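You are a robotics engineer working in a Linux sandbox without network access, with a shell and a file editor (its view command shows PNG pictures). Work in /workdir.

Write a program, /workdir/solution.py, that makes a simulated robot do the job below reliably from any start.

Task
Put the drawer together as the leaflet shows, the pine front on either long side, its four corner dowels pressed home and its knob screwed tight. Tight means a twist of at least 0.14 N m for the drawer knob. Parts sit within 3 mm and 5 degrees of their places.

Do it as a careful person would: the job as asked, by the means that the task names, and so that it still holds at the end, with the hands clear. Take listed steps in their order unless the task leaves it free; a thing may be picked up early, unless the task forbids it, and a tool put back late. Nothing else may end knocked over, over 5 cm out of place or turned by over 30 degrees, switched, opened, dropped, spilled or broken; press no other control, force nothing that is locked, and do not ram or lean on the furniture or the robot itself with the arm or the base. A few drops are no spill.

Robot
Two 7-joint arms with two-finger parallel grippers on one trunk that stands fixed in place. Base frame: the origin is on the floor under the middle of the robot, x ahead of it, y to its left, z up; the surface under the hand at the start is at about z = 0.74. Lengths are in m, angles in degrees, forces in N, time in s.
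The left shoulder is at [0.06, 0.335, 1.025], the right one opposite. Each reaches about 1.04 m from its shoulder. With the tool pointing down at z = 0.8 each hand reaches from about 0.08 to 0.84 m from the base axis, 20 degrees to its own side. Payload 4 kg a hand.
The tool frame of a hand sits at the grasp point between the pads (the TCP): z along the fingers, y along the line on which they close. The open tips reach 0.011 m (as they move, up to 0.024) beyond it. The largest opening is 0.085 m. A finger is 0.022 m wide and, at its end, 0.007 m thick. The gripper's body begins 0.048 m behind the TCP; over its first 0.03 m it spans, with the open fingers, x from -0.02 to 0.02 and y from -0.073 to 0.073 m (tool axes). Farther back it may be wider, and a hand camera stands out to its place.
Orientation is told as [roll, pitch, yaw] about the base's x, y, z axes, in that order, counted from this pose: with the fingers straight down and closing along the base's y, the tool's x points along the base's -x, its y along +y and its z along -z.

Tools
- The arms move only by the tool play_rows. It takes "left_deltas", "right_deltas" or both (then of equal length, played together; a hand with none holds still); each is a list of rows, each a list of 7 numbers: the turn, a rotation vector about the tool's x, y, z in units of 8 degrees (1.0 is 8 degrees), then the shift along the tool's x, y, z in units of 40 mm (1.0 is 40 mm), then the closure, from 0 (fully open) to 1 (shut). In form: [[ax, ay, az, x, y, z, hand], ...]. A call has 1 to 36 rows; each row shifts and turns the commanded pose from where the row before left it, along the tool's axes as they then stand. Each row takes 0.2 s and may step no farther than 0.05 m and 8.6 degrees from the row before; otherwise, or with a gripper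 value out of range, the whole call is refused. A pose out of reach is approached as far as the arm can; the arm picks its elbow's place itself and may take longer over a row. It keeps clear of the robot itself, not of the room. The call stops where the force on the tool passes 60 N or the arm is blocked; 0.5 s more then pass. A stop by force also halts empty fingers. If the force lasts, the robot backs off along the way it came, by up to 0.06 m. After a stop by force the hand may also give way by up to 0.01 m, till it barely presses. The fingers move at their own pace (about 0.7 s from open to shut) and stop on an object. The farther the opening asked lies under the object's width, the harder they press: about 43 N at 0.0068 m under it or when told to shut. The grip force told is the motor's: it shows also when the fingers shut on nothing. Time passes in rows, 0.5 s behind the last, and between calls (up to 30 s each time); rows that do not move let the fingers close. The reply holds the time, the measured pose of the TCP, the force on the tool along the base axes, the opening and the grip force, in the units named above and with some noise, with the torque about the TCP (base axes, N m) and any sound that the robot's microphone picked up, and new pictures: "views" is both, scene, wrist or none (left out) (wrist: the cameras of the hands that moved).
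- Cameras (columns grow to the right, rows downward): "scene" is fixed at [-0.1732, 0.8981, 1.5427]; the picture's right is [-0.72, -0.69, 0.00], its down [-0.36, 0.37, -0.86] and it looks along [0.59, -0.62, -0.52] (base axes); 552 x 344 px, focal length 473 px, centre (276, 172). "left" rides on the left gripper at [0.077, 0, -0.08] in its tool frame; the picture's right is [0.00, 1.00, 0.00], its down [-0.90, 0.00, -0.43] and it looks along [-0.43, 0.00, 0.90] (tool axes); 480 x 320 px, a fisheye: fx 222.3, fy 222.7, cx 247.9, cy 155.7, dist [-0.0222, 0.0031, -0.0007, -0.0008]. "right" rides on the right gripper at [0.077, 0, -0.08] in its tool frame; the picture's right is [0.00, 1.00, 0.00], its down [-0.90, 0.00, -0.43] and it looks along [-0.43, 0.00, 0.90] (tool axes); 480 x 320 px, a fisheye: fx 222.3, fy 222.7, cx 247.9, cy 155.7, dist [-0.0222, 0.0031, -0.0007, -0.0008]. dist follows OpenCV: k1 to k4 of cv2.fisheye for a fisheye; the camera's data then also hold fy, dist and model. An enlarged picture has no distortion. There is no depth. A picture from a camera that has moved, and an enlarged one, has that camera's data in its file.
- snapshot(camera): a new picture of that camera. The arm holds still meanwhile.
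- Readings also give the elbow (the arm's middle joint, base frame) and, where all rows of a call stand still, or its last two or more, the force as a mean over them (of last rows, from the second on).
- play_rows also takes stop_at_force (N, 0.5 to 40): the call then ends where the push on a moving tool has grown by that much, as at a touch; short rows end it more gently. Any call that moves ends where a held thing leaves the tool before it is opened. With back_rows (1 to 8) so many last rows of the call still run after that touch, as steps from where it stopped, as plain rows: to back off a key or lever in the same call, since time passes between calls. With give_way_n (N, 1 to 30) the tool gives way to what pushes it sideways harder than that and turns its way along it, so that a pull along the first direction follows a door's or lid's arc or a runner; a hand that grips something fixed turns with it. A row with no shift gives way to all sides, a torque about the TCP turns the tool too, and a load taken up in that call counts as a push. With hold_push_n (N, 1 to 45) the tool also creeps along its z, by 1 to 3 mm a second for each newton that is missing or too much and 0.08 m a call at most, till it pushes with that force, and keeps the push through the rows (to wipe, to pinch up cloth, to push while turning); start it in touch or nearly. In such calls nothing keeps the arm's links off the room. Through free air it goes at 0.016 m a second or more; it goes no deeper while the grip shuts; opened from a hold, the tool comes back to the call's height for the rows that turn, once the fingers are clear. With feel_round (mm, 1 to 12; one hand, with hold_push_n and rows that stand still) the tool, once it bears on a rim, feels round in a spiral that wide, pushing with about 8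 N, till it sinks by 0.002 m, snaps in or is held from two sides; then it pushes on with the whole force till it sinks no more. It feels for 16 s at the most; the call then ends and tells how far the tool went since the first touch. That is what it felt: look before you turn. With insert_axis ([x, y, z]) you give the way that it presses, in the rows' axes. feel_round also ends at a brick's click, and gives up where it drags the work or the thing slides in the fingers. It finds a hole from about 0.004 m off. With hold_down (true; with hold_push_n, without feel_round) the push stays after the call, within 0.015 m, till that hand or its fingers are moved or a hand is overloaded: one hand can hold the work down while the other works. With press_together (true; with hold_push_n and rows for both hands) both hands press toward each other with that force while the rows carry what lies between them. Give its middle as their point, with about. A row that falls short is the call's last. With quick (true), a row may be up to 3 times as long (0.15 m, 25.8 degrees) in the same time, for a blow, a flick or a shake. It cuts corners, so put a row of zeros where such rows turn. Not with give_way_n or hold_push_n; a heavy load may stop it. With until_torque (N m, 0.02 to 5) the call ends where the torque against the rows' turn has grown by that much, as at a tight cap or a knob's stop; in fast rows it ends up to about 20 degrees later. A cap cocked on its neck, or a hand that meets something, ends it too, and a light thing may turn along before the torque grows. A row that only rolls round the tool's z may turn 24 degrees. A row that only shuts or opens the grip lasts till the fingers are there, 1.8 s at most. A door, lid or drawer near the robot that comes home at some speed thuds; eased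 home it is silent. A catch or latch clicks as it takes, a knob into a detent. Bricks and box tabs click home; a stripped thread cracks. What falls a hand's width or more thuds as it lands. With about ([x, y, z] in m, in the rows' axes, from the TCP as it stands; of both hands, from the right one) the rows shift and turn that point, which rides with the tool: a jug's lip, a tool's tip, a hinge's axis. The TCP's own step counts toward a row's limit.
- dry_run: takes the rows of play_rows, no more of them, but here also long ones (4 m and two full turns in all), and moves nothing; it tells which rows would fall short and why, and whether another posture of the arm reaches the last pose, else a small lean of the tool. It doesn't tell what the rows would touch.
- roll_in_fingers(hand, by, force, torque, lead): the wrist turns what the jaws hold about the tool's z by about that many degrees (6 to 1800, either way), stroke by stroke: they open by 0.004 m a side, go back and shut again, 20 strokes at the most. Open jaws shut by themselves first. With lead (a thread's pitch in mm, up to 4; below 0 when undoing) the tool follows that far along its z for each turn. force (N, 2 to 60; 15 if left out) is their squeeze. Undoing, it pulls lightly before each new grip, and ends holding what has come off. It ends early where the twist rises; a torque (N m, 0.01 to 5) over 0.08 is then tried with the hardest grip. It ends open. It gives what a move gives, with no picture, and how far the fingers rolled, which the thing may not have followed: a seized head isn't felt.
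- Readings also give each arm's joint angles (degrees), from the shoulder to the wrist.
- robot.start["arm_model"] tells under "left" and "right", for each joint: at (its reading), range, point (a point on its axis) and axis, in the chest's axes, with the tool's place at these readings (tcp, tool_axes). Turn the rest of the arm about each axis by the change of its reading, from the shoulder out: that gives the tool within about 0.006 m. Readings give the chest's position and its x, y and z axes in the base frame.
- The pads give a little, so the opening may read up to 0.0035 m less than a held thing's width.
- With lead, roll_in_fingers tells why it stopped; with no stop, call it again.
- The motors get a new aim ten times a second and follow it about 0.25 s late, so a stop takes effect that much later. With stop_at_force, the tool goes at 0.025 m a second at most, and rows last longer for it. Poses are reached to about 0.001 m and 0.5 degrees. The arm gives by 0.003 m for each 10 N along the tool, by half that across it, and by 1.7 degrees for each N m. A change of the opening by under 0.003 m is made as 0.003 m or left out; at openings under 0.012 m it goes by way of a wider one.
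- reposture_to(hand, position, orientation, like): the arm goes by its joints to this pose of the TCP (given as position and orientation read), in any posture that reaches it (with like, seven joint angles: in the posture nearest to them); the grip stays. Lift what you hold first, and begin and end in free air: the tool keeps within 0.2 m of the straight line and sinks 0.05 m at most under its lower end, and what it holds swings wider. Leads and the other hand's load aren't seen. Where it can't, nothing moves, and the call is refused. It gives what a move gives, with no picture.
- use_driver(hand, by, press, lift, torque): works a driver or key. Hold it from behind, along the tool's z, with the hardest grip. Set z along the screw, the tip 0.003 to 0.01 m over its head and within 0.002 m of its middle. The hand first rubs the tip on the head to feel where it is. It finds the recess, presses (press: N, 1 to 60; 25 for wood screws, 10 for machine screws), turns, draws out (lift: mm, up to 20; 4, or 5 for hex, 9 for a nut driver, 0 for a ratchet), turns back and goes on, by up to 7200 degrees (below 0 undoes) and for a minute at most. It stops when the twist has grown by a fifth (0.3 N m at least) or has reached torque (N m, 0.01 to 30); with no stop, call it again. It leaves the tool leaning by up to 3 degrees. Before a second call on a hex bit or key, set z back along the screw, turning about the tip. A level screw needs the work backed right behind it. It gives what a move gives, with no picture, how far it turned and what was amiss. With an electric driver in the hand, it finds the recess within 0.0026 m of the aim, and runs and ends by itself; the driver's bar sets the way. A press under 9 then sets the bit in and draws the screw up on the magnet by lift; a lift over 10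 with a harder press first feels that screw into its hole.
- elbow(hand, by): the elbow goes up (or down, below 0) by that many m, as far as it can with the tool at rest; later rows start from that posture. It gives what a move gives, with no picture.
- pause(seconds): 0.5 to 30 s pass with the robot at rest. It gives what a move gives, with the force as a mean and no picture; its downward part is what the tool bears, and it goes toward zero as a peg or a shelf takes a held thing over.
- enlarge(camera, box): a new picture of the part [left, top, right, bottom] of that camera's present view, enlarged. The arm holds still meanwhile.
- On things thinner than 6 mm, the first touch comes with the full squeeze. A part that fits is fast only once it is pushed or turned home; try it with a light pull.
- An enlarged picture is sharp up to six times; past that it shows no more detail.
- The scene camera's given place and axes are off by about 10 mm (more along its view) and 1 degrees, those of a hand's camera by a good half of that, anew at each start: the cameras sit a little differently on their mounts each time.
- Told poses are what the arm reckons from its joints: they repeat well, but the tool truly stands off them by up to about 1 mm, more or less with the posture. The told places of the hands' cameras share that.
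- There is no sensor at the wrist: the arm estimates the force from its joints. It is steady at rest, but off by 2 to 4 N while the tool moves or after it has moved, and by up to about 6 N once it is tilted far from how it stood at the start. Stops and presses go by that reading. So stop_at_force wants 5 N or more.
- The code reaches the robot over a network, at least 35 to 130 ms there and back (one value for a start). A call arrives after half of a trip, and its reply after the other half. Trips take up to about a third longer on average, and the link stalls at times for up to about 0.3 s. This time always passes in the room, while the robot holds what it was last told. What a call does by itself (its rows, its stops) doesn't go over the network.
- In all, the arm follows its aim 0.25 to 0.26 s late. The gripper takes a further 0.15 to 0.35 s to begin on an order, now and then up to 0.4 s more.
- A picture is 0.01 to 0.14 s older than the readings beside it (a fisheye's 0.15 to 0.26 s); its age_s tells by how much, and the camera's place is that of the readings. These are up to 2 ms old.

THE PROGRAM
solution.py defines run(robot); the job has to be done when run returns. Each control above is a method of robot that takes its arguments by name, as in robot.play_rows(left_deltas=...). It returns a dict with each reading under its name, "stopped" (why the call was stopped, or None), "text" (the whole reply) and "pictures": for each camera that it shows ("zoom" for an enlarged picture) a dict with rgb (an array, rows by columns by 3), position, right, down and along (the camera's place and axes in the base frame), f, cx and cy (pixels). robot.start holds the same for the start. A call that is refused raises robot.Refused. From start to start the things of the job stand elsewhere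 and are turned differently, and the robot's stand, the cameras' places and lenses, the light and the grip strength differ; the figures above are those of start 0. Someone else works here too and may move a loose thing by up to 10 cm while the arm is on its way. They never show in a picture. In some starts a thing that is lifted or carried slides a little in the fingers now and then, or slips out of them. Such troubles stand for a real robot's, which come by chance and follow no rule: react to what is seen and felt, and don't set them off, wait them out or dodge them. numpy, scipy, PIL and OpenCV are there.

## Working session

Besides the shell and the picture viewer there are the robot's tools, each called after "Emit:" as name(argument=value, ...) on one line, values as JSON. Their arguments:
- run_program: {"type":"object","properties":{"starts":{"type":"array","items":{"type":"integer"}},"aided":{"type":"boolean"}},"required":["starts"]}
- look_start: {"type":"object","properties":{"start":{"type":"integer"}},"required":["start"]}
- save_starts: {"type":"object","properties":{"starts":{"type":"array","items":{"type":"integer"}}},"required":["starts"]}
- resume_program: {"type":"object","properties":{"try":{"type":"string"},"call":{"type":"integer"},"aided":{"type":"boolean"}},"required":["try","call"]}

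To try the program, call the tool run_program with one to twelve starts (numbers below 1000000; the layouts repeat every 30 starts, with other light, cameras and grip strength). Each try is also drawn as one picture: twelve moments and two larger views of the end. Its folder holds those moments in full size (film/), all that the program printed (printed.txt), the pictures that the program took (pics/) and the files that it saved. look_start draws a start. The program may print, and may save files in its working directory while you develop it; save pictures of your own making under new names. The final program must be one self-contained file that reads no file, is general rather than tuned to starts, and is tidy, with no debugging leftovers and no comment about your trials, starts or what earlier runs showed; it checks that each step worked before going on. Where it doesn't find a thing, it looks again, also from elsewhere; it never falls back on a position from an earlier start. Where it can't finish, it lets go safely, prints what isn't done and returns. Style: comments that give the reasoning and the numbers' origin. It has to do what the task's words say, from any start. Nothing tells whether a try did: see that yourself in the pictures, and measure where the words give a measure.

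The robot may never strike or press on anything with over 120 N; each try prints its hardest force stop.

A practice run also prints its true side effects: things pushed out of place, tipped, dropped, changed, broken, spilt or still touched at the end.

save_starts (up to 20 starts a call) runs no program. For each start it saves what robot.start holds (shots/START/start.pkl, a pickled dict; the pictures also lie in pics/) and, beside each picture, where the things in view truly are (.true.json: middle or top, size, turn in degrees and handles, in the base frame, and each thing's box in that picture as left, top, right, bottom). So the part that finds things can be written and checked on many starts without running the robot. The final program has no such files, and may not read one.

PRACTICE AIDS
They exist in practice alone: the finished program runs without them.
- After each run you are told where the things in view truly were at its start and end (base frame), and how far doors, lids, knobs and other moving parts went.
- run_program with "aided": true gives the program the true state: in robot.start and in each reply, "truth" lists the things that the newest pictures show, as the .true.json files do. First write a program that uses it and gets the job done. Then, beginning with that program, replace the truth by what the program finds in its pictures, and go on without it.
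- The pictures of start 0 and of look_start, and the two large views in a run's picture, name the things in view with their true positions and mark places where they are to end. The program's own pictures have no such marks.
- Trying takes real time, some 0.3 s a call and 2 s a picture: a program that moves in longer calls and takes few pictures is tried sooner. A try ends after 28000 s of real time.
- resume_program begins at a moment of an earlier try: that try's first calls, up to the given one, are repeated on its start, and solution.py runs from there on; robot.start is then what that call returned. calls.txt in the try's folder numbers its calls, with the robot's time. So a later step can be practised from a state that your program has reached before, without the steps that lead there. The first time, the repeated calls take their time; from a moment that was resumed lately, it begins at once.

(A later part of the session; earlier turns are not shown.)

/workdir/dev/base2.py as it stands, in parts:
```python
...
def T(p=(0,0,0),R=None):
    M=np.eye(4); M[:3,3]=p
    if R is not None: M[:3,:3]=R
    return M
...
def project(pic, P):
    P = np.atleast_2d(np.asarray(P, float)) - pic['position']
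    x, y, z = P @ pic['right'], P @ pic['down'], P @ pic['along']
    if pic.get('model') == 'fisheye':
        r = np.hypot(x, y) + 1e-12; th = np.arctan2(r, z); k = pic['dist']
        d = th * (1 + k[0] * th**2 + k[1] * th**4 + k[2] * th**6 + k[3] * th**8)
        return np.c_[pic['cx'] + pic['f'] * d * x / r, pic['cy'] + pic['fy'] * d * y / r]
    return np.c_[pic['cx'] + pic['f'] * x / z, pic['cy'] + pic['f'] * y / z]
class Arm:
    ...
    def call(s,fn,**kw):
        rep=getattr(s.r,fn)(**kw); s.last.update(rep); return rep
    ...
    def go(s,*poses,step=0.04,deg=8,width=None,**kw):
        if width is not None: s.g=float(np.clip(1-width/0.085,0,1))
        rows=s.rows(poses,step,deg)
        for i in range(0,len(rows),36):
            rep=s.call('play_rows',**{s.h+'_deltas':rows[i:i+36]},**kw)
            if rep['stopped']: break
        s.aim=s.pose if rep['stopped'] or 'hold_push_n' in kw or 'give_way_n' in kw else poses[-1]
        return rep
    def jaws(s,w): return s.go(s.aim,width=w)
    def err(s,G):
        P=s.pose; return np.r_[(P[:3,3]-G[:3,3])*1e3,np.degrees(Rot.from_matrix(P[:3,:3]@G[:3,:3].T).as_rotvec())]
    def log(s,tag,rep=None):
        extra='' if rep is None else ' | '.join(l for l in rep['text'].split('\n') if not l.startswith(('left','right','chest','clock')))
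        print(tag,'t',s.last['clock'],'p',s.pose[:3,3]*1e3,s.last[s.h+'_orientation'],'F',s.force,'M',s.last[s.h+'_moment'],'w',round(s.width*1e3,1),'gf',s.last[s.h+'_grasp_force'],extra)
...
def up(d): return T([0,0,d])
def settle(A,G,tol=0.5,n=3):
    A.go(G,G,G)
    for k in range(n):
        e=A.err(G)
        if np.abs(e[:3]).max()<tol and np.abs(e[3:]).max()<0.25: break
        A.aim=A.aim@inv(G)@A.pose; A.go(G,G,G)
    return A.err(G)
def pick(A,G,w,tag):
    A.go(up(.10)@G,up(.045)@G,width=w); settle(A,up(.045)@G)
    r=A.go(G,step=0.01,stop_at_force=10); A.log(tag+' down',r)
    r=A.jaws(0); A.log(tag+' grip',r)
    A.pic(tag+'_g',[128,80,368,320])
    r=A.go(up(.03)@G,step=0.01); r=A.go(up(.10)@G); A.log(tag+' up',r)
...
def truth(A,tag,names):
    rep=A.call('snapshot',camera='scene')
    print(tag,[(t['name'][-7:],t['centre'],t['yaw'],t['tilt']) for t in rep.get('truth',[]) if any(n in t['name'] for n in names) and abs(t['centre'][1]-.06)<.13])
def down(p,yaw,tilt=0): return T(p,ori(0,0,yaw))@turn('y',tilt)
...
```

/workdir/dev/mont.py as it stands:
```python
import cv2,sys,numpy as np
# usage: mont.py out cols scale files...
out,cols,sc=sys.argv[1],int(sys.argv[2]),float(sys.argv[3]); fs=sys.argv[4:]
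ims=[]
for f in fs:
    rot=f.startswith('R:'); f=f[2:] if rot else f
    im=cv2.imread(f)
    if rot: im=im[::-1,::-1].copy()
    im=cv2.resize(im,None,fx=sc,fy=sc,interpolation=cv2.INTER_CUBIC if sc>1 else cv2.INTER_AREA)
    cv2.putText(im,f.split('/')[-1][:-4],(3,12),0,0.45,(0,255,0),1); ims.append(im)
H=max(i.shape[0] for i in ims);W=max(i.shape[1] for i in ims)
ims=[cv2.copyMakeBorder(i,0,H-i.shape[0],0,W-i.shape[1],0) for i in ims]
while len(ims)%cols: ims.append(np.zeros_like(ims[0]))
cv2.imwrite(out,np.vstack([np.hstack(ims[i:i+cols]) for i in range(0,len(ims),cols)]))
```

View /workdir/runs/013_start1/film.png

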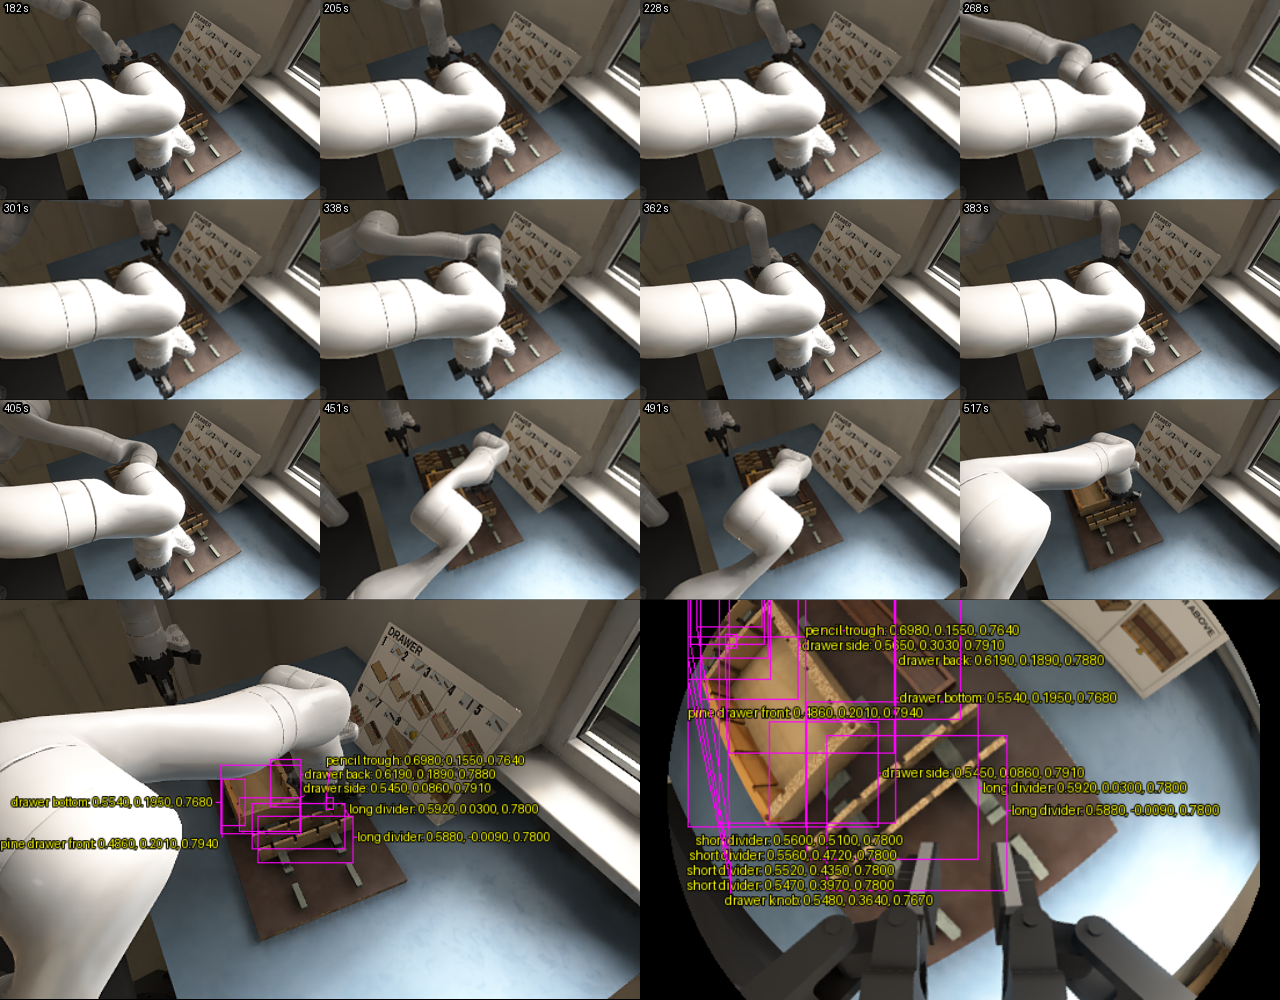

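```bash
cd /workdir; cat runs/012_start1/printed.txt | cut -c1-260 | grep -v pull; cat > dev/e2.py <<'EOF'
def look(A,tag,P,half=40):
    pic=A.call('snapshot',camera=A.h)['pictures'][A.h]; u,v=project(pic,P)[0]
    return A.pic(tag,[int(u-half),int(v-half),int(u+half),int(v+half)])
def run(robot):
    last=dict(robot.start); L=Arm(robot,'left',last); R=Arm(robot,'right',last)
    X,Y,Z=.615,.06,.764
    for i,(dx,dy,off) in enumerate(((-.064,.109,0),(.064,.109,0),(-.064,-.109,0))):
        P=down([X+dx,Y+dy,.812+.0235],-180,0); D=[X+dx,Y+dy,.812]
        L.go(up(.04)@P,width=0); settle(L,up(.006)@P); look(L,f'd{i}_pre',D)
        for F in (10,20,25,30,35,40,45):
            r=L.go(*[L.aim]*14,hold_push_n=F); L.log(f'press{i} {F}',r)
            if F in (20,35,45): look(L,f'd{i}_{F}',D)
            if 'snap' in r['text']: break
        L.go(up(.008)@P); settle(L,up(.006)@P); look(L,f'd{i}_post',D); truth(L,'T',['dowel'])
        L.go(up(.04)@P)
EOF
cat dev/base2.py dev/e2.py > solution.py
```

```text
 surface t 187.9 p [551.  168.9 835.6] [-0.1, 0.0, -179.9] F [-0.7  1.8  3.3] M [-0.18, -0.03, 0.09] w 14.1 gf 0.2 
 pinch t 190.0 p [551.  169.  837.6] [-0.1, 0.1, -179.9] F [0.7 1.7 5.2] M [-0.28, 0.17, 0.08] w 0.0 gf 35.4 
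T [('r front', [0.546, 0.06, 0.788], -90.0, 90)]
T [('r front', [0.546, 0.06, 0.788], -90.0, 90)]
press15 t 204.5 p [552.3 168.4 837.2] [0.0, 0.3, -179.9] F [-1.1  1.3 15.1] M [0.02, 0.43, 0.02] w 0.0 gf 35.9 
T [('r front', [0.546, 0.06, 0.788], -90.0, 89)]
 surface t 214.8 p [551.3 168.5 835.7] [-0.2, -0.2, -179.9] F [0.6 0.1 6.9] M [-0.02, 0.35, 0.06] w 14.1 gf 0.1 
 pinch t 217.0 p [551.4 168.3 837.8] [-0.3, -0.2, -179.9] F [ 2.  -0.4  4.6] M [0.14, 0.25, 0.02] w 0.0 gf 35.8 
T [('r front', [0.546, 0.06, 0.788], -90.0, 90)]
T [('r front', [0.546, 0.06, 0.788], -90.0, 90)]
press30 t 231.8 p [552.6 167.6 837. ] [0.1, 0.7, -179.9] F [-4.   1.6 29.8] M [0.04, 0.54, 0.05] w 0.0 gf 35.8 
T [('r front', [0.546, 0.06, 0.788], -90.0, 89)]
 surface t 243.4 p [551.3 169.7 835.7] [0.0, -0.2, -179.9] F [2.1 0.6 1.8] M [-0.15, 0.28, 0.07] w 14.1 gf 0.0 
 pinch t 245.8 p [551.8 169.4 837.7] [0.1, -0.1, -179.9] F [ 2.5 -0.4  3.6] M [0.21, 0.4, 0.07] w 0.0 gf 36.3 
T [('r front', [0.546, 0.06, 0.788], -90.0, 90)]
T [('r front', [0.546, 0.06, 0.788], -90.0, 90)]
press45 t 260.2 p [552.1 168.3 835.5] [0.2, 0.3, -179.9] F [-11.9   4.   45.4] M [0.33, 0.52, 0.02] w 0.0 gf 36.3 heard: snap
T [('r front', [0.546, 0.059, 0.788], -90.0, 89)]
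 surface t 272.0 p [551.8 168.7 835.6] [-0.1, -0.4, -179.8] F [1.9 0.7 0.8] M [0.01, 0.22, 0.19] w 14.1 gf 0.2 
 pinch t 274.2 p [551.8 168.8 836.7] [-0.2, 0.0, 179.9] F [2.2 0.2 2. ] M [0.08, 0.32, 0.09] w 0.0 gf 36.0 
T [('r front', [0.546, 0.059, 0.788], -90.0, 90)]
T [('r front', [0.546, 0.059, 0.788], -90.0, 90)]
```

Emit:
resume_program(try="runs/011_start1", call=244, aided=true)

```text
start 1: the program ran to its end; ended at 462 s after 84 calls; force stops 0; side effects: none; picture: runs/014_start1/film.png
truly, at the start (base frame, m): drawer side middle [0.75, 0.375, 0.782], turned -90.0 degrees; drawer side middle [0.75, 0.327, 0.782], turned 90.0 degrees; drawer back middle [0.67, -0.18, 0.782], turned 0.0 degrees; pine drawer front middle [0.67, -0.25, 0.779], turned 0.0 degrees; long divider middle [0.67, -0.1, 0.78], turned 0.0 degrees; long divider middle [0.67, -0.138, 0.78], turned 0.0 degrees; short divider middle [0.585, 0.375, 0.78], turned -90.0 degrees; short divider middle [0.585, 0.337, 0.78], turned -90.0 degrees; short divider middle [0.585, 0.299, 0.78], turned -90.0 degrees; short divider middle [0.585, 0.261, 0.78], turned -90.0 degrees; pencil trough middle [0.757, 0.038, 0.764], turned 88.0 degrees; drawer knob middle [0.589, 0.229, 0.767], turned 77.0 degrees; drawer bottom middle [0.615, 0.06, 0.764], turned -90.0 degrees; drawer board middle [0.67, 0.06, 0.756], turned -90.0 degrees
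truly, at the end (base frame, m): drawer side middle [0.614, 0.169, 0.788], turned -90.0 degrees; drawer side middle [0.615, -0.049, 0.788], turned 90.0 degrees; drawer back middle [0.679, 0.06, 0.788], turned 90.0 degrees; pine drawer front middle [0.546, 0.059, 0.788], turned -90.0 degrees; long divider middle [0.67, -0.1, 0.78], turned 0.0 degrees; long divider middle [0.67, -0.138, 0.78], turned 0.0 degrees; short divider middle [0.585, 0.375, 0.78], turned -90.0 degrees; short divider middle [0.585, 0.337, 0.78], turned -90.0 degrees; short divider middle [0.585, 0.299, 0.78], turned -90.0 degrees; short divider middle [0.585, 0.261, 0.78], turned -90.0 degrees; pencil trough middle [0.757, 0.038, 0.764], turned 88.0 degrees; walnut dowel middle [0.68, -0.049, 0.793], turned -79.0 degrees; walnut dowel middle [0.55, 0.168, 0.792], turned -100.0 degrees; drawer bottom middle [0.615, 0.06, 0.764], turned -90.0 degrees; drawer board middle [0.67, 0.06, 0.756], turned -90.0 degrees; drawer leaflet middle [0.96, 0.108, 0.873], turned -88.0 degrees
  1.8 19.1] M [0.04, 0.32, 0.07] w 0.0 gf 36.3 
press0 25 t 364.2 p [551.6 168.7 837.1] [0.3, 0.1, 180.0] F [-5.4  2.7 26. ] M [0.05, 0.39, 0.07] w 0.0 gf 36.1 
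press0 30 t 367.7 p [551.6 168.7 837. ] [0.3, 0.2, 180.0] F [-6.5  3.1 29.6] M [0.06, 0.42, 0.06] w 0.0 gf 35.8 
press0 35 t 371.1 p [551.3 168.5 836.7] [0.3, 0.2, 180.0] F [-8.2  3.8 34.7] M [0.08, 0.46, 0.07] w 0.0 gf 35.7 
press0 40 t 374.8 p [551.3 168.5 836.5] [0.3, 0.3, 180.0] F [-9.9  4.4 39.8] M [0.09, 0.5, 0.07] w 0.0 gf 35.9 
press0 45 t 378.2 p [551.5 168.3 835.7] [0.2, 0.4, 179.9] F [-11.1   4.9  43.7] M [0.08, 0.5, 0.06] w 0.0 gf 35.9 heard: snap
T [('t dowel', [0.551, -0.049, 0.793], -56.0, 2), ('t dowel', [0.68, -0.05, 0.793], -83.0, 0), ('t dowel', [0.68, 0.168, 0.793], -86.0, 0)]
press1 10 t 394.4 p [680.3 168.2 835.9] [0.3, 0.2, -180.0] F [1.7 0.2 9.5] M [0.1, 0.36, -0.01] w 0.0 gf 36.2 
press1 20 t 397.8 p [681.1 168.1 836. ] [0.3, 0.4, -180.0] F [-2.   1.4 20. ] M [0.13, 0.37, -0.03] w 0.0 gf 36.5 
press1 25 t 401.5 p [681.2 168.  835.8] [0.3, 0.4, -180.0] F [-4.2  2.1 25.1] M [0.13, 0.47, -0.03] w 0.0 gf 35.9 
press1 30 t 404.9 p [681.2 168.  835.8] [0.4, 0.6, -180.0] F [-4.6  2.1 28.7] M [0.1, 0.44, -0.02] w 0.0 gf 36.0 
press1 35 t 408.3 p [681.6 168.  835.7] [0.4, 0.7, -180.0] F [-7.2  2.9 35.5] M [0.12, 0.51, -0.02] w 0.0 gf 36.1 
press1 40 t 412.1 p [683.5 167.6 835.7] [0.4, 0.9, -180.0] F [-6.5  3.6 40.4] M [0.08, 0.47, 0.03] w 0.0 gf 35.8 
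press1 45 t 415.5 p [684.3 167.7 835.7] [0.5, 1.1, -180.0] F [-7.2  3.9 45.4] M [0.12, 0.55, 0.04] w 0.0 gf 36.3 
T [('t dowel', [0.678, -0.05, 0.793], -80.0, 0)]
press2 10 t 433.4 p [552.2 -49.3 836.2] [0.4, 0.4, 179.9] F [0.1 2.  9.8] M [-0.09, 0.22, 0.07] w 0.0 gf 35.7 
press2 20 t 436.9 p [552.3 -49.5 835.9] [0.5, 0.5, 179.9] F [-3.2  4.6 19.8] M [-0.03, 0.3, 0.07] w 0.0 gf 36.0 
press2 25 t 440.6 p [552.3 -49.6 835.8] [0.5, 0.5, 179.9] F [-5.1  6.1 25.4] M [0.02, 0.34, 0.07] w 0.0 gf 35.1 
press2 30 t 444.1 p [552.3 -49.7 835.7] [0.6, 0.6, 179.9] F [-6.5  7.4 29.8] M [0.03, 0.4, 0.08] w 0.0 gf 36.5 
press2 35 t 447.5 p [552.4 -50.  835.7] [0.6, 0.6, 179.9] F [-8.5  9.  35.5] M [0.07, 0.44, 0.06] w 0.0 gf 35.6 
press2 40 t 451.2 p [552.4 -50.1 835.7] [0.7, 0.6, 179.9] F [-10.3   9.2  39.7] M [0.08, 0.49, 0.06] w 0.0 gf 35.9 
press2 45 t 454.6 p [552.4 -50.3 835.6] [0.8, 0.8, 179.9] F [-11.4  10.2  44.9] M [0.13, 0.5, 0.08] w 0.0 gf 35.8 
T [('t dowel', [0.68, -0.049, 0.793], -79.0, 0), ('t dowel', [0.55, 0.168, 0.792], -100.0, 0)]
```

```bash
cd /workdir; r=runs/014_start1; python3 dev/mont.py pics/m.png 5 0.6 $r/d0_{pre,20,35,45,post}.png $r/d1_{pre,20,35,45,post}.png $r/d2_{pre,20,35,45,post}.png
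```

```text
(no output)
```

View /workdir/pics/m.png

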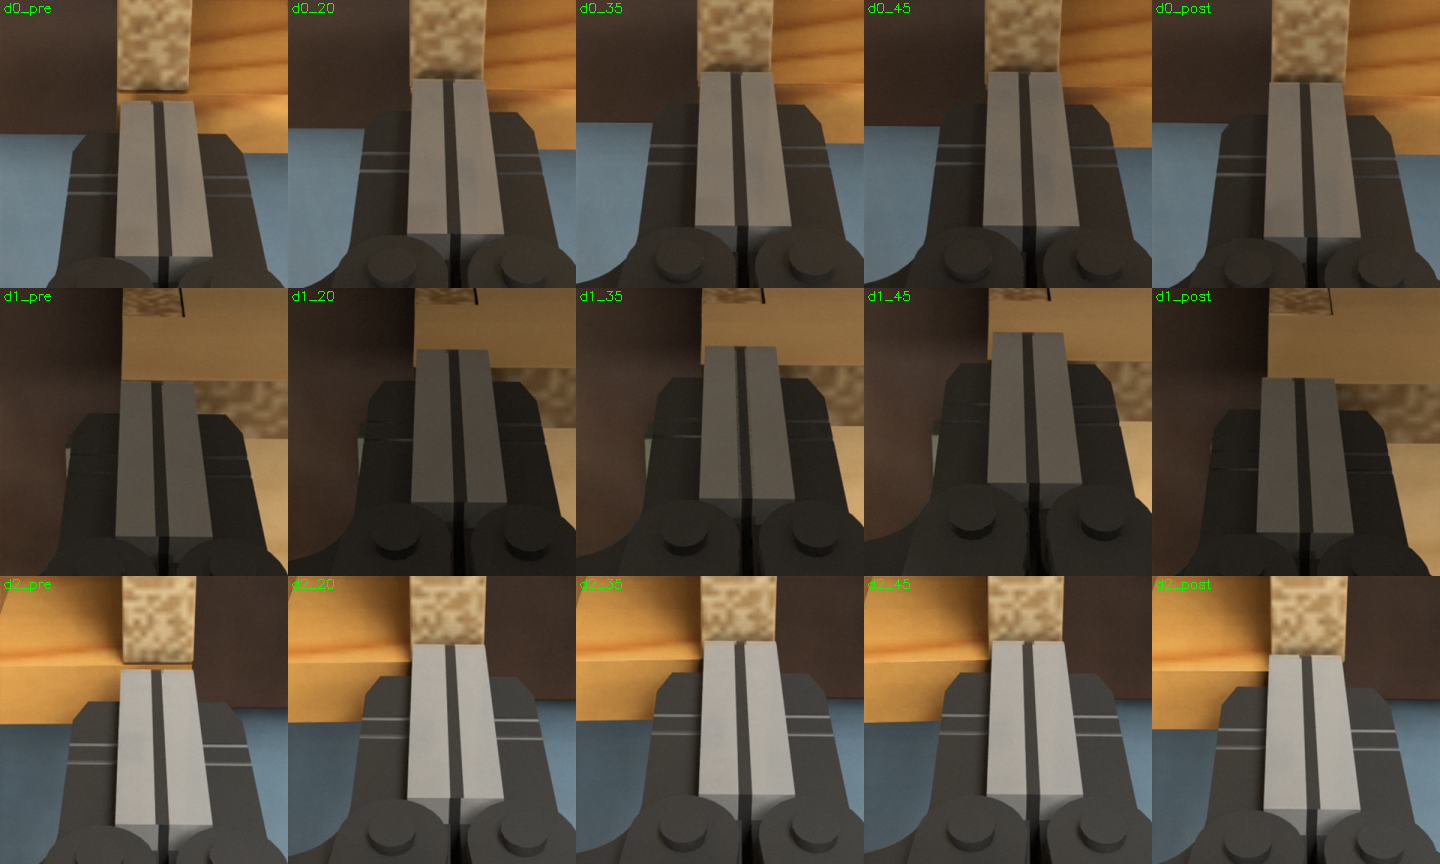

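```bash
cd /workdir; cat > dev/e2.py <<'EOF'
def look(A,tag,P,half=40):
    pic=A.call('snapshot',camera=A.h)['pictures'][A.h]; u,v=project(pic,P)[0]
    return A.pic(tag,[int(u-half),int(v-half),int(u+half),int(v+half)])
def run(robot):
    last=dict(robot.start); L=Arm(robot,'left',last); R=Arm(robot,'right',last)
    X,Y,Z=.615,.06,.764
    Ds=[np.array([X+dx,Y+dy,.812]) for dx,dy in ((-.064,.109),(.064,.109),(-.064,-.109),(.064,-.109))]
    def looks(tag):
        for i,D in enumerate(Ds):
            L.go(up(.03)@down(D+[-.04,0,.035],-180,0),width=.085); L.go(down(D+[-.04,0,.025],-180,0)); look(L,f'd{i}_{tag}',D,25)
            L.go(up(.03)@L.aim)
        truth(L,'T',['dowel'])
    looks('pre')
    for i in (1,2,0):
        P=down(Ds[i]+[0,0,.0235],-180,0)
        L.go(up(.04)@P,width=0); settle(L,up(.006)@P)
        for F in (5,10,20,30,45):
            r=L.go(*[L.aim]*14,hold_push_n=F); L.log(f'press{i} {F}',r)
        L.go(up(.04)@P)
    looks('post')
EOF
cat dev/base2.py dev/e2.py > solution.py
```

```text
(no output)
```

Emit:
resume_program(try="runs/011_start1", call=244, aided=true)

```text
start 1: the program ran to its end; ended at 454 s after 74 calls; force stops 0; side effects: none; picture: runs/015_start1/film.png
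truly, at the start (base frame, m): drawer side middle [0.75, 0.375, 0.782], turned -90.0 degrees; drawer side middle [0.75, 0.327, 0.782], turned 90.0 degrees; drawer back middle [0.67, -0.18, 0.782], turned 0.0 degrees; pine drawer front middle [0.67, -0.25, 0.779], turned 0.0 degrees; long divider middle [0.67, -0.1, 0.78], turned 0.0 degrees; long divider middle [0.67, -0.138, 0.78], turned 0.0 degrees; short divider middle [0.585, 0.375, 0.78], turned -90.0 degrees; short divider middle [0.585, 0.337, 0.78], turned -90.0 degrees; short divider middle [0.585, 0.299, 0.78], turned -90.0 degrees; short divider middle [0.585, 0.261, 0.78], turned -90.0 degrees; pencil trough middle [0.757, 0.038, 0.764], turned 88.0 degrees; drawer knob middle [0.589, 0.229, 0.767], turned 77.0 degrees; drawer bottom middle [0.615, 0.06, 0.764], turned -90.0 degrees; drawer board middle [0.67, 0.06, 0.756], turned -90.0 degrees
truly, at the end (base frame, m): drawer side middle [0.615, 0.168, 0.788], turned -90.0 degrees; drawer side middle [0.616, -0.05, 0.788], turned 90.0 degrees; drawer back middle [0.68, 0.059, 0.788], turned 90.0 degrees; pine drawer front middle [0.546, 0.06, 0.788], turned -90.0 degrees; long divider middle [0.67, -0.1, 0.78], turned 0.0 degrees; long divider middle [0.67, -0.138, 0.78], turned 0.0 degrees; short divider middle [0.585, 0.375, 0.78], turned -90.0 degrees; short divider middle [0.585, 0.337, 0.78], turned -90.0 degrees; short divider middle [0.585, 0.299, 0.78], turned -90.0 degrees; short divider middle [0.585, 0.261, 0.78], turned -90.0 degrees; pencil trough middle [0.757, 0.038, 0.764], turned 88.0 degrees; walnut dowel middle [0.552, -0.05, 0.792], turned -55.0 degrees; walnut dowel middle [0.68, -0.05, 0.793], turned -76.0 degrees; walnut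 dowel middle [0.552, 0.168, 0.792], turned -101.0 degrees; drawer bottom middle [0.616, 0.059, 0.764], turned -90.0 degrees; drawer board middle [0.67, 0.06, 0.756], turned -90.0 degrees
T [('t dowel', [0.551, -0.049, 0.793], -57.0, 0), ('t dowel', [0.68, -0.05, 0.793], -83.0, 0), ('t dowel', [0.552, 0.168, 0.793], -100.0, 0), ('t dowel', [0.68, 0.168, 0.793], -86.0, 0)]
press1 5 t 371.7 p [679.2 169.4 837.6] [0.1, 0.4, -180.0] F [1.4 0.2 4.5] M [0.01, 0.21, 0.09] w 0.0 gf 35.0 
press1 10 t 375.2 p [680.5 169.  837.1] [0.2, 0.6, 180.0] F [ 0.5 -0.7 10.3] M [0.18, 0.11, 0.05] w 0.0 gf 36.2 
press1 20 t 378.7 p [680.9 168.6 836.8] [0.2, 0.8, -180.0] F [-2.8  0.5 19.7] M [0.27, 0.15, 0.03] w 0.0 gf 35.9 
press1 30 t 382.1 p [681.3 168.7 836.5] [0.2, 0.9, -180.0] F [-6.6  1.8 29.2] M [0.3, 0.25, 0.03] w 0.0 gf 35.7 
press1 45 t 385.6 p [682.4 168.4 835.7] [0.3, 1.0, 180.0] F [-10.3   3.3  45. ] M [0.23, 0.7, 0.03] w 0.0 gf 35.9 heard: snap
press2 5 t 396.8 p [550.6 -46.4 836.2] [-0.4, -0.5, -179.9] F [ 0.3 -1.9  4.8] M [0.03, 0.2, 0.03] w 0.0 gf 33.3 
press2 10 t 400.2 p [550.7 -46.4 836. ] [-0.3, -0.4, -179.9] F [-1.2 -0.4 10.3] M [0.05, 0.24, 0.04] w 0.0 gf 33.4 
press2 20 t 403.7 p [550.4 -47.3 835.9] [-0.1, -0.1, -179.9] F [-3.   1.  20.2] M [0.07, 0.28, 0.04] w 0.0 gf 35.7 
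press2 30 t 407.1 p [550.5 -48.  835.7] [0.1, 0.1, -180.0] F [-5.9  2.2 30. ] M [0.13, 0.29, 0.04] w 0.0 gf 35.2 
press2 45 t 410.5 p [550.6 -48.3 835.5] [0.2, 0.2, -180.0] F [-11.2   6.6  46. ] M [0.19, 0.39, 0.04] w 0.0 gf 36.2 
press0 5 t 421.9 p [546.8 163.4 836.4] [0.7, -0.8, 179.7] F [3.  0.  4.9] M [0.14, 0.41, 0.02] w 0.0 gf 33.5 
press0 10 t 425.3 p [546.9 163.3 835.8] [0.7, -0.7, 179.7] F [2.3 0.5 9.7] M [0.19, 0.35, 0.05] w 0.0 gf 33.7 
press0 20 t 428.8 p [548.6 163.4 835.2] [0.7, -0.3, 179.8] F [ 0.7  1.6 19.9] M [0.17, 0.36, 0.03] w 0.0 gf 33.5 
press0 30 t 432.2 p [548.8 163.4 835. ] [0.6, -0.1, 179.8] F [-2.4  3.8 30.7] M [0.27, 0.39, -0.02] w 0.0 gf 35.5 
press0 45 t 435.7 p [549.2 163.6 835. ] [0.6, 0.1, 179.6] F [-5.1  4.9 43.8] M [0.31, 0.47, -0.07] w 0.0 gf 35.8 
T [('t dowel', [0.552, -0.05, 0.792], -55.0, 0), ('t dowel', [0.68, -0.05, 0.793], -76.0, 0), ('t dowel', [0.552, 0.168, 0.792], -101.0, 0)]
```

```bash
cd /workdir; r=runs/015_start1; cat $r/printed.txt; python3 dev/mont.py pics/m.png 4 0.7 $r/d{0,1,2,3}_pre.png $r/d{0,1,2,3}_post.png
```

```text
T [('t dowel', [0.551, -0.049, 0.793], -57.0, 0), ('t dowel', [0.68, -0.05, 0.793], -83.0, 0), ('t dowel', [0.552, 0.168, 0.793], -100.0, 0), ('t dowel', [0.68, 0.168, 0.793], -86.0, 0)]
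press1 5 t 371.7 p [679.2 169.4 837.6] [0.1, 0.4, -180.0] F [1.4 0.2 4.5] M [0.01, 0.21, 0.09] w 0.0 gf 35.0 
press1 10 t 375.2 p [680.5 169.  837.1] [0.2, 0.6, 180.0] F [ 0.5 -0.7 10.3] M [0.18, 0.11, 0.05] w 0.0 gf 36.2 
press1 20 t 378.7 p [680.9 168.6 836.8] [0.2, 0.8, -180.0] F [-2.8  0.5 19.7] M [0.27, 0.15, 0.03] w 0.0 gf 35.9 
press1 30 t 382.1 p [681.3 168.7 836.5] [0.2, 0.9, -180.0] F [-6.6  1.8 29.2] M [0.3, 0.25, 0.03] w 0.0 gf 35.7 
press1 45 t 385.6 p [682.4 168.4 835.7] [0.3, 1.0, 180.0] F [-10.3   3.3  45. ] M [0.23, 0.7, 0.03] w 0.0 gf 35.9 heard: snap
press2 5 t 396.8 p [550.6 -46.4 836.2] [-0.4, -0.5, -179.9] F [ 0.3 -1.9  4.8] M [0.03, 0.2, 0.03] w 0.0 gf 33.3 
press2 10 t 400.2 p [550.7 -46.4 836. ] [-0.3, -0.4, -179.9] F [-1.2 -0.4 10.3] M [0.05, 0.24, 0.04] w 0.0 gf 33.4 
press2 20 t 403.7 p [550.4 -47.3 835.9] [-0.1, -0.1, -179.9] F [-3.   1.  20.2] M [0.07, 0.28, 0.04] w 0.0 gf 35.7 
press2 30 t 407.1 p [550.5 -48.  835.7] [0.1, 0.1, -180.0] F [-5.9  2.2 30. ] M [0.13, 0.29, 0.04] w 0.0 gf 35.2 
press2 45 t 410.5 p [550.6 -48.3 835.5] [0.2, 0.2, -180.0] F [-11.2   6.6  46. ] M [0.19, 0.39, 0.04] w 0.0 gf 36.2 
press0 5 t 421.9 p [546.8 163.4 836.4] [0.7, -0.8, 179.7] F [3.  0.  4.9] M [0.14, 0.41, 0.02] w 0.0 gf 33.5 
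press0 10 t 425.3 p [546.9 163.3 835.8] [0.7, -0.7, 179.7] F [2.3 0.5 9.7] M [0.19, 0.35, 0.05] w 0.0 gf 33.7 
press0 20 t 428.8 p [548.6 163.4 835.2] [0.7, -0.3, 179.8] F [ 0.7  1.6 19.9] M [0.17, 0.36, 0.03] w 0.0 gf 33.5 
press0 30 t 432.2 p [548.8 163.4 835. ] [0.6, -0.1, 179.8] F [-2.4  3.8 30.7] M [0.27, 0.39, -0.02] w 0.0 gf 35.5 
press0 45 t 435.7 p [549.2 163.6 835. ] [0.6, 0.1, 179.6] F [-5.1  4.9 43.8] M [0.31, 0.47, -0.07] w 0.0 gf 35.8 
T [('t dowel', [0.552, -0.05, 0.792], -55.0, 0), ('t dowel', [0.68, -0.05, 0.793], -76.0, 0), ('t dowel', [0.552, 0.168, 0.792], -101.0, 0)]
```

View /workdir/pics/m.png

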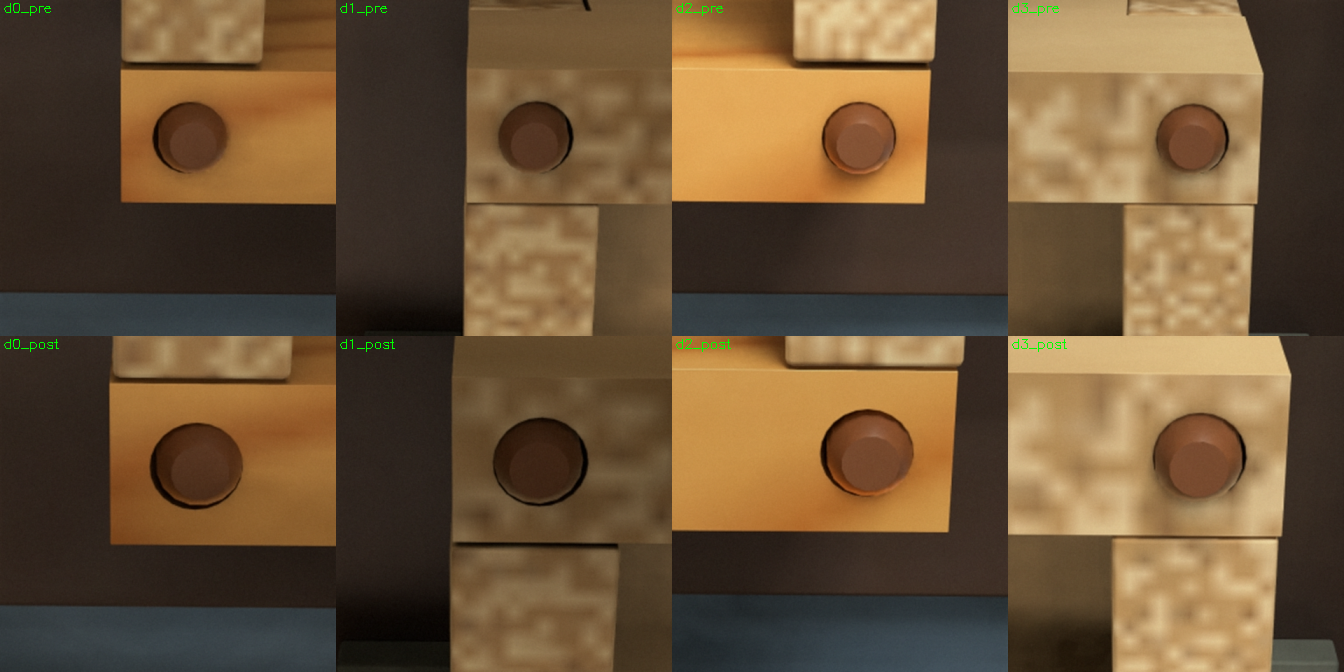

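```bash
cd /workdir; cat >> dev/base2.py <<'EOF'
def leave(A,h=.04):
    G=up(h)@A.aim; A.go(G,step=.02); A.go(G,G); A.aim=A.pose
def look(A,tag,P,half=40):
    pic=A.call('snapshot',camera=A.h)['pictures'][A.h]; u,v=project(pic,P)[0]
    return A.pic(tag,[int(u-half),int(v-half),int(u+half),int(v+half)])
def press(A,D,tag):
    P=down(np.array(D)+[0,0,.0235],-180,0)
    A.go(up(.04)@P,width=0); settle(A,up(.006)@P); F0=A.force; C=A.aim
    for k in range(12):
        F=A.force-F0; dz=np.clip((56-F[2])*.0002,.001,.004)
        C=T([F[0]*.00008,F[1]*.00008,-dz])@C
        r=A.go(C,C,C); A.log(tag,r)
        if 'snap' in r['text'] or r['stopped']: break
    leave(A,.05)
EOF
cat > dev/e2.py <<'EOF'
def run(robot):
    last=dict(robot.start); L=Arm(robot,'left',last); R=Arm(robot,'right',last)
    X,Y,Z=.615,.06,.764
    Ds=[np.array([X+dx,Y+dy,.812]) for dx,dy in ((-.064,.109),(.064,.109),(-.064,-.109),(.064,-.109))]
    press(L,Ds[0],'p0'); press(L,Ds[1],'p1')
    L.go(down([.45,.40,.95],-180,0))
    R.go(down([.55,-.05,.95],-180,0))
    press(R,Ds[2],'p2'); press(R,Ds[3],'p3')
    truth(R,'T',['dowel'])
    for i,(y,dx) in enumerate(((-.10,.03),(-.138,-.03))):
        R.go(down([.6,-.15,.95],-180,20))
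        pick(R,down([.67,y,.802],-180,20),.022,f'long{i}')
        R.go(down([.62,-.05,.93],-135,20))
        G=down([X+dx,Y,.808],-90,20)
        R.go(up(.10)@G,up(.054)@G); print('err',settle(R,up(.054)@G,0.35))
        R.pic(f'long{i}_h'); look(R,f'long{i}_a',[X+dx,Y+.105,.812]); look(R,f'long{i}_b',[X+dx,Y-.105,.812]); truth(R,'T',['long'])
        r=R.go(up(-.002)@G,step=0.002,stop_at_force=8); print('   touch',R.err(G),R.force,bool(r['stopped']))
        if R.err(G)[2]>2:
            r=R.go(R.aim,R.aim,hold_push_n=15,feel_round=3,insert_axis=[float(v) for v in G[:3,:3].T@[0,0,-1]]); R.log(' feel',r); print('   rest',R.err(G))
        R.jaws(.022); leave(R,.08)
        truth(R,'T',['long'])
        R.go(down([.62,-.05,.95],-135,20))
EOF
cat dev/base2.py dev/e2.py > solution.py
```

```text
(no output)
```

Emit:
resume_program(try="runs/011_start1", call=244, aided=true)

```text
start 1: the program crashed; ended at 451 s after 82 calls; force stops 0; side effects: dr long0 is still touched; picture: runs/016_start1/film.png
truly, at the start (base frame, m): drawer side middle [0.75, 0.375, 0.782], turned -90.0 degrees; drawer side middle [0.75, 0.327, 0.782], turned 90.0 degrees; drawer back middle [0.67, -0.18, 0.782], turned 0.0 degrees; pine drawer front middle [0.67, -0.25, 0.779], turned 0.0 degrees; long divider middle [0.67, -0.1, 0.78], turned 0.0 degrees; long divider middle [0.67, -0.138, 0.78], turned 0.0 degrees; short divider middle [0.585, 0.375, 0.78], turned -90.0 degrees; short divider middle [0.585, 0.337, 0.78], turned -90.0 degrees; short divider middle [0.585, 0.299, 0.78], turned -90.0 degrees; short divider middle [0.585, 0.261, 0.78], turned -90.0 degrees; pencil trough middle [0.757, 0.038, 0.764], turned 88.0 degrees; drawer knob middle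 [0.589, 0.229, 0.767], turned 77.0 degrees; drawer bottom middle [0.615, 0.06, 0.764], turned -90.0 degrees; drawer board middle [0.67, 0.06, 0.756], turned -90.0 degrees
truly, at the end (base frame, m): drawer side middle [0.615, 0.169, 0.788], turned -90.0 degrees; drawer side middle [0.615, -0.049, 0.788], turned 90.0 degrees; drawer back middle [0.68, 0.06, 0.788], turned 90.0 degrees; pine drawer front middle [0.546, 0.06, 0.788], turned -90.0 degrees; long divider middle [0.645, 0.06, 0.841], turned 90.0 degrees; long divider middle [0.67, -0.138, 0.78], turned 0.0 degrees; short divider middle [0.585, 0.375, 0.78], turned -90.0 degrees; short divider middle [0.585, 0.337, 0.78], turned -90.0 degrees; short divider middle [0.585, 0.299, 0.78], turned -90.0 degrees; short divider middle [0.585, 0.261, 0.78], turned -90.0 degrees; pencil trough middle [0.757, 0.038, 0.764], turned 88.0 degrees; drawer knob middle [0.589, 0.229, 0.767], turned 77.0 degrees; walnut dowel middle [0.551, 0.169, 0.792], turned -100.0 degrees; walnut dowel middle [0.679, 0.169, 0.792], turned -86.0 degrees; drawer bottom middle [0.615, 0.06, 0.764], turned -90.0 degrees; drawer board middle [0.67, 0.06, 0.756], turned -90.0 degrees
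6] w 0.0 gf 36.0 
p3 t 419.3 p [681.2 -48.3 837.2] [-0.2, 0.8, -179.9] F [-4.5 -2.  24. ] M [-0.07, 0.08, -0.06] w 0.0 gf 35.9 
p3 t 420.5 p [681.2 -48.3 837.1] [-0.3, 0.9, -179.8] F [-5.8 -2.4 28.6] M [-0.07, 0.14, -0.05] w 0.0 gf 35.7 
p3 t 421.7 p [681.3 -48.2 837. ] [-0.3, 1.0, -179.8] F [-8.  -3.4 33.8] M [-0.1, 0.18, -0.05] w 0.0 gf 36.0 
p3 t 423.0 p [681.2 -48.2 836.9] [-0.4, 1.2, -179.8] F [-8.1 -3.3 38.1] M [-0.13, 0.17, -0.09] w 0.0 gf 35.7 
p3 t 424.2 p [681.  -48.2 837.1] [-0.4, 1.4, -179.9] F [-8.4 -3.6 41.7] M [-0.13, 0.16, -0.1] w 0.0 gf 35.5 
p3 t 425.4 p [681.2 -47.9 837. ] [-0.5, 1.5, -179.9] F [-8.3 -2.7 45.3] M [-0.04, 0.24, -0.12] w 0.0 gf 36.0 
p3 t 426.6 p [681.5 -47.6 835.9] [-0.6, 1.6, -179.8] F [-9.6 -4.1 48. ] M [-0.04, 0.13, -0.03] w 0.0 gf 36.3 heard: snap
T [('t dowel', [0.68, -0.049, 0.792], -79.0, 0), ('t dowel', [0.679, 0.169, 0.792], -86.0, 0)]
long0 down t 437.3 p [ 670.2 -100.6  801.3] [-0.1, 19.8, 179.9] F [-0.2  0.2  0.5] M [0.05, 0.13, 0.09] w 22.1 gf 0.1 
long0 grip t 438.7 p [ 670.3 -100.6  801.4] [-0.1, 19.8, 179.9] F [-0.1  0.4  0.5] M [0.03, 0.14, 0.1] w 6.1 gf 44.3 
long0 up t 441.2 p [ 669.4 -100.7  901.8] [-0.2, 19.7, 179.9] F [-1.4  0.1 -0.3] M [0.01, -0.1, -0.04] w 6.1 gf 43.6 
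err [ 0.  -0.3  0.2 -0.   0.  -0. ]
Traceback (most recent call last):
  File "solution.py", line 130, in run
    R.pic(f'long{i}_h'); look(R,f'long{i}_a',[X+dx,Y+.105,.812]); look(R,f'long{i}_b',[X+dx,Y-.105,.812]); truth(R,'T',['long'])
                                                                  ~~~~^^^^^^^^^^^^^^^^^^^^^^^^^^^^^^^^^^^
  File "solution.py", line 105, in look
    return A.pic(tag,[int(u-half),int(v-half),int(u+half),int(v+half)])
           ~~~~~^^^^^^^^^^^^^^^^^^^^^^^^^^^^^^^^^^^^^^^^^^^^^^^^^^^^^^^
  File "solution.py", line 56, in pic
    rep=s.call('enlarge',camera=s.h,box=box) if box else s.call('snapshot',camera=s.h)
        ~~~~~~^^^^^^^^^^^^^^^^^^^^^^^^^^^^^^
  File "solution.py", line 31, in call
    rep=getattr(s.r,fn)(**kw); s.last.update(rep); return rep
Refused: 346 is not a number from 0 to 320
```

```bash
cd /workdir; r=runs/016_start1; cat $r/printed.txt; python3 dev/mont.py pics/m.png 3 0.9 $r/long{0,1}_{h,a,b}.png
```

```text
p0 t 354.6 p [549.7 169.1 837.9] [0.1, -0.2, 180.0] F [ 1.  -0.6  0.5] M [0.17, 0.12, 0.08] w 0.0 gf 37.1 
p0 t 355.8 p [550.6 168.8 837.4] [0.2, 0.0, 180.0] F [ 0.5 -0.1  6.1] M [0.14, 0.21, 0.09] w 0.0 gf 36.0 
p0 t 357.1 p [550.7 168.7 837.2] [0.2, 0.0, 180.0] F [-1.5  0.2 11.6] M [0.15, 0.26, 0.09] w 0.0 gf 36.1 
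p0 t 358.3 p [550.7 168.5 837. ] [0.3, 0.1, 180.0] F [-3.8  1.1 18.7] M [0.17, 0.31, 0.1] w 0.0 gf 36.2 
p0 t 359.5 p [551.  168.4 836.9] [0.3, 0.2, 180.0] F [-6.1  2.1 25.8] M [0.19, 0.35, 0.09] w 0.0 gf 35.4 
p0 t 360.7 p [550.8 168.4 836.8] [0.3, 0.6, 179.9] F [-6.6  2.1 32.5] M [0.2, 0.36, 0.08] w 0.0 gf 35.7 
p0 t 362.0 p [550.7 168.3 836.6] [0.4, 0.8, 179.9] F [-7.2  2.  39. ] M [0.19, 0.36, 0.08] w 0.0 gf 35.7 
p0 t 363.2 p [550.7 168.5 835.6] [0.4, 0.9, 179.9] F [-8.3  2.7 42.4] M [0.19, 0.35, 0.14] w 0.0 gf 36.1 heard: snap
p1 t 369.5 p [679.5 169.1 837.7] [0.1, 0.0, 179.9] F [ 2.3 -0.9  1.6] M [0.09, 0.4, 0.05] w 0.0 gf 35.9 
p1 t 370.7 p [680.4 168.9 837.2] [0.2, 0.2, 179.9] F [ 1.9 -0.6  5.9] M [0.08, 0.24, -0.02] w 0.0 gf 35.7 
p1 t 371.9 p [681.2 168.9 837.3] [0.2, 0.4, 179.9] F [ 1.4 -0.9 10.8] M [0.15, 0.33, -0.03] w 0.0 gf 36.1 
p1 t 373.2 p [681.2 168.6 837.2] [0.2, 0.5, 180.0] F [ 0.5 -0.1 14.6] M [0.16, 0.36, -0.02] w 0.0 gf 36.0 
p1 t 374.5 p [681.3 168.7 837. ] [0.3, 0.5, 179.9] F [-2.3  0.  20.2] M [0.15, 0.43, -0.03] w 0.0 gf 36.4 
p1 t 375.7 p [681.2 168.7 836.9] [0.3, 0.8, 180.0] F [-2.3  0.7 25. ] M [0.18, 0.45, -0.02] w 0.0 gf 35.7 
p1 t 376.9 p [681.2 168.7 836.8] [0.3, 0.8, 180.0] F [-4.6  1.4 30.5] M [0.2, 0.5, -0.02] w 0.0 gf 35.7 
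p1 t 378.2 p [681.7 168.6 836.6] [0.3, 1.0, 180.0] F [-6.   1.6 35.9] M [0.2, 0.52, -0.02] w 0.0 gf 36.1 
p1 t 379.4 p [682.1 168.4 836.4] [0.4, 1.2, 180.0] F [-6.6  1.8 40.9] M [0.19, 0.63, 0.02] w 0.0 gf 35.9 
p1 t 380.6 p [681.8 168.4 835.6] [0.5, 1.3, 179.9] F [-6.4  1.6 43.5] M [0.2, 0.66, 0.04] w 0.0 gf 35.9 heard: snap
p2 t 395.6 p [550.9 -48.4 838.3] [0.1, -0.1, -179.9] F [0.4 1.1 0.9] M [-0.15, 0.08, -0.02] w 0.0 gf 36.0 
p2 t 396.8 p [551.4 -48.1 838. ] [0.0, 0.1, -179.9] F [-0.9  0.8  6.4] M [-0.11, 0.11, 0.0] w 0.0 gf 36.3 
p2 t 398.1 p [551.5 -48.2 837.5] [0.0, 0.1, -179.9] F [-2.6 -0.1 11.3] M [-0.15, 0.12, -0.01] w 0.0 gf 36.1 
p2 t 399.3 p [551.6 -48.1 837.3] [0.0, 0.3, -180.0] F [-3.  -1.6 17.1] M [-0.17, 0.15, -0.01] w 0.0 gf 35.8 
p2 t 400.5 p [551.8 -48.1 837.2] [-0.1, 0.5, -179.9] F [-4.2 -1.7 23.1] M [-0.18, 0.18, -0.01] w 0.0 gf 36.0 
p2 t 401.7 p [552.  -48.1 836.9] [-0.1, 0.5, -179.9] F [-6.1 -3.  29.4] M [-0.21, 0.22, -0.01] w 0.0 gf 35.7 
p2 t 402.9 p [551.7 -47.9 836. ] [-0.2, 0.8, -180.0] F [-5.7 -3.3 34. ] M [-0.26, 0.27, 0.04] w 0.0 gf 36.6 heard: snap
p3 t 413.1 p [679.4 -49.4 838.3] [0.1, 0.0, -179.8] F [-0.2  0.3  2. ] M [0.03, 0.01, -0.04] w 0.0 gf 36.0 
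p3 t 414.3 p [680.3 -48.6 837.7] [0.0, 0.2, -179.8] F [-0.6  0.1  6.3] M [0.0, -0.01, -0.09] w 0.0 gf 35.9 
p3 t 415.5 p [680.7 -48.4 837.5] [-0.1, 0.4, -179.9] F [-0.5 -0.1 10.5] M [-0.04, -0.01, -0.06] w 0.0 gf 35.5 
p3 t 416.8 p [680.9 -48.5 837.4] [-0.2, 0.5, -179.8] F [-0.9  0.  14. ] M [0.01, 0.0, -0.06] w 0.0 gf 35.7 
p3 t 418.0 p [681.2 -48.5 837.3] [-0.2, 0.6, -179.8] F [-2.9 -0.7 19.1] M [-0.05, 0.04, -0.06] w 0.0 gf 36.0 
p3 t 419.3 p [681.2 -48.3 837.2] [-0.2, 0.8, -179.9] F [-4.5 -2.  24. ] M [-0.07, 0.08, -0.06] w 0.0 gf 35.9 
p3 t 420.5 p [681.2 -48.3 837.1] [-0.3, 0.9, -179.8] F [-5.8 -2.4 28.6] M [-0.07, 0.14, -0.05] w 0.0 gf 35.7 
p3 t 421.7 p [681.3 -48.2 837. ] [-0.3, 1.0, -179.8] F [-8.  -3.4 33.8] M [-0.1, 0.18, -0.05] w 0.0 gf 36.0 
p3 t 423.0 p [681.2 -48.2 836.9] [-0.4, 1.2, -179.8] F [-8.1 -3.3 38.1] M [-0.13, 0.17, -0.09] w 0.0 gf 35.7 
p3 t 424.2 p [681.  -48.2 837.1] [-0.4, 1.4, -179.9] F [-8.4 -3.6 41.7] M [-0.13, 0.16, -0.1] w 0.0 gf 35.5 
p3 t 425.4 p [681.2 -47.9 837. ] [-0.5, 1.5, -179.9] F [-8.3 -2.7 45.3] M [-0.04, 0.24, -0.12] w 0.0 gf 36.0 
p3 t 426.6 p [681.5 -47.6 835.9] [-0.6, 1.6, -179.8] F [-9.6 -4.1 48. ] M [-0.04, 0.13, -0.03] w 0.0 gf 36.3 heard: snap
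T [('t dowel', [0.68, -0.049, 0.792], -79.0, 0), ('t dowel', [0.679, 0.169, 0.792], -86.0, 0)]
long0 down t 437.3 p [ 670.2 -100.6  801.3] [-0.1, 19.8, 179.9] F [-0.2  0.2  0.5] M [0.05, 0.13, 0.09] w 22.1 gf 0.1 
long0 grip t 438.7 p [ 670.3 -100.6  801.4] [-0.1, 19.8, 179.9] F [-0.1  0.4  0.5] M [0.03, 0.14, 0.1] w 6.1 gf 44.3 
long0 up t 441.2 p [ 669.4 -100.7  901.8] [-0.2, 19.7, 179.9] F [-1.4  0.1 -0.3] M [0.01, -0.1, -0.04] w 6.1 gf 43.6 
err [ 0.  -0.3  0.2 -0.   0.  -0. ]
Traceback (most recent call last):
  File "solution.py", line 130, in run
    R.pic(f'long{i}_h'); look(R,f'long{i}_a',[X+dx,Y+.105,.812]); look(R,f'long{i}_b',[X+dx,Y-.105,.812]); truth(R,'T',['long'])
                                                                  ~~~~^^^^^^^^^^^^^^^^^^^^^^^^^^^^^^^^^^^
  File "solution.py", line 105, in look
    return A.pic(tag,[int(u-half),int(v-half),int(u+half),int(v+half)])
           ~~~~~^^^^^^^^^^^^^^^^^^^^^^^^^^^^^^^^^^^^^^^^^^^^^^^^^^^^^^^
  File "solution.py", line 56, in pic
    rep=s.call('enlarge',camera=s.h,box=box) if box else s.call('snapshot',camera=s.h)
        ~~~~~~^^^^^^^^^^^^^^^^^^^^^^^^^^^^^^
  File "solution.py", line 31, in call
    rep=getattr(s.r,fn)(**kw); s.last.update(rep); return rep
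Refused: 346 is not a number from 0 to 320[ WARN:0@0.016] global loadsave.cpp:275 findDecoder imread_('runs/016_start1/long0_b.png'): can't open/read file: check file path/integrity
Traceback (most recent call last):
  File "/workdir/dev/mont.py", line 9, in <module>
    im=cv2.resize(im,None,fx=sc,fy=sc,interpolation=cv2.INTER_CUBIC if sc>1 else cv2.INTER_AREA)
cv2.error: OpenCV(4.12.0) /io/opencv/modules/imgproc/src/resize.cpp:4208: error: (-215:Assertion failed) !ssize.empty() in function 'resize'
```

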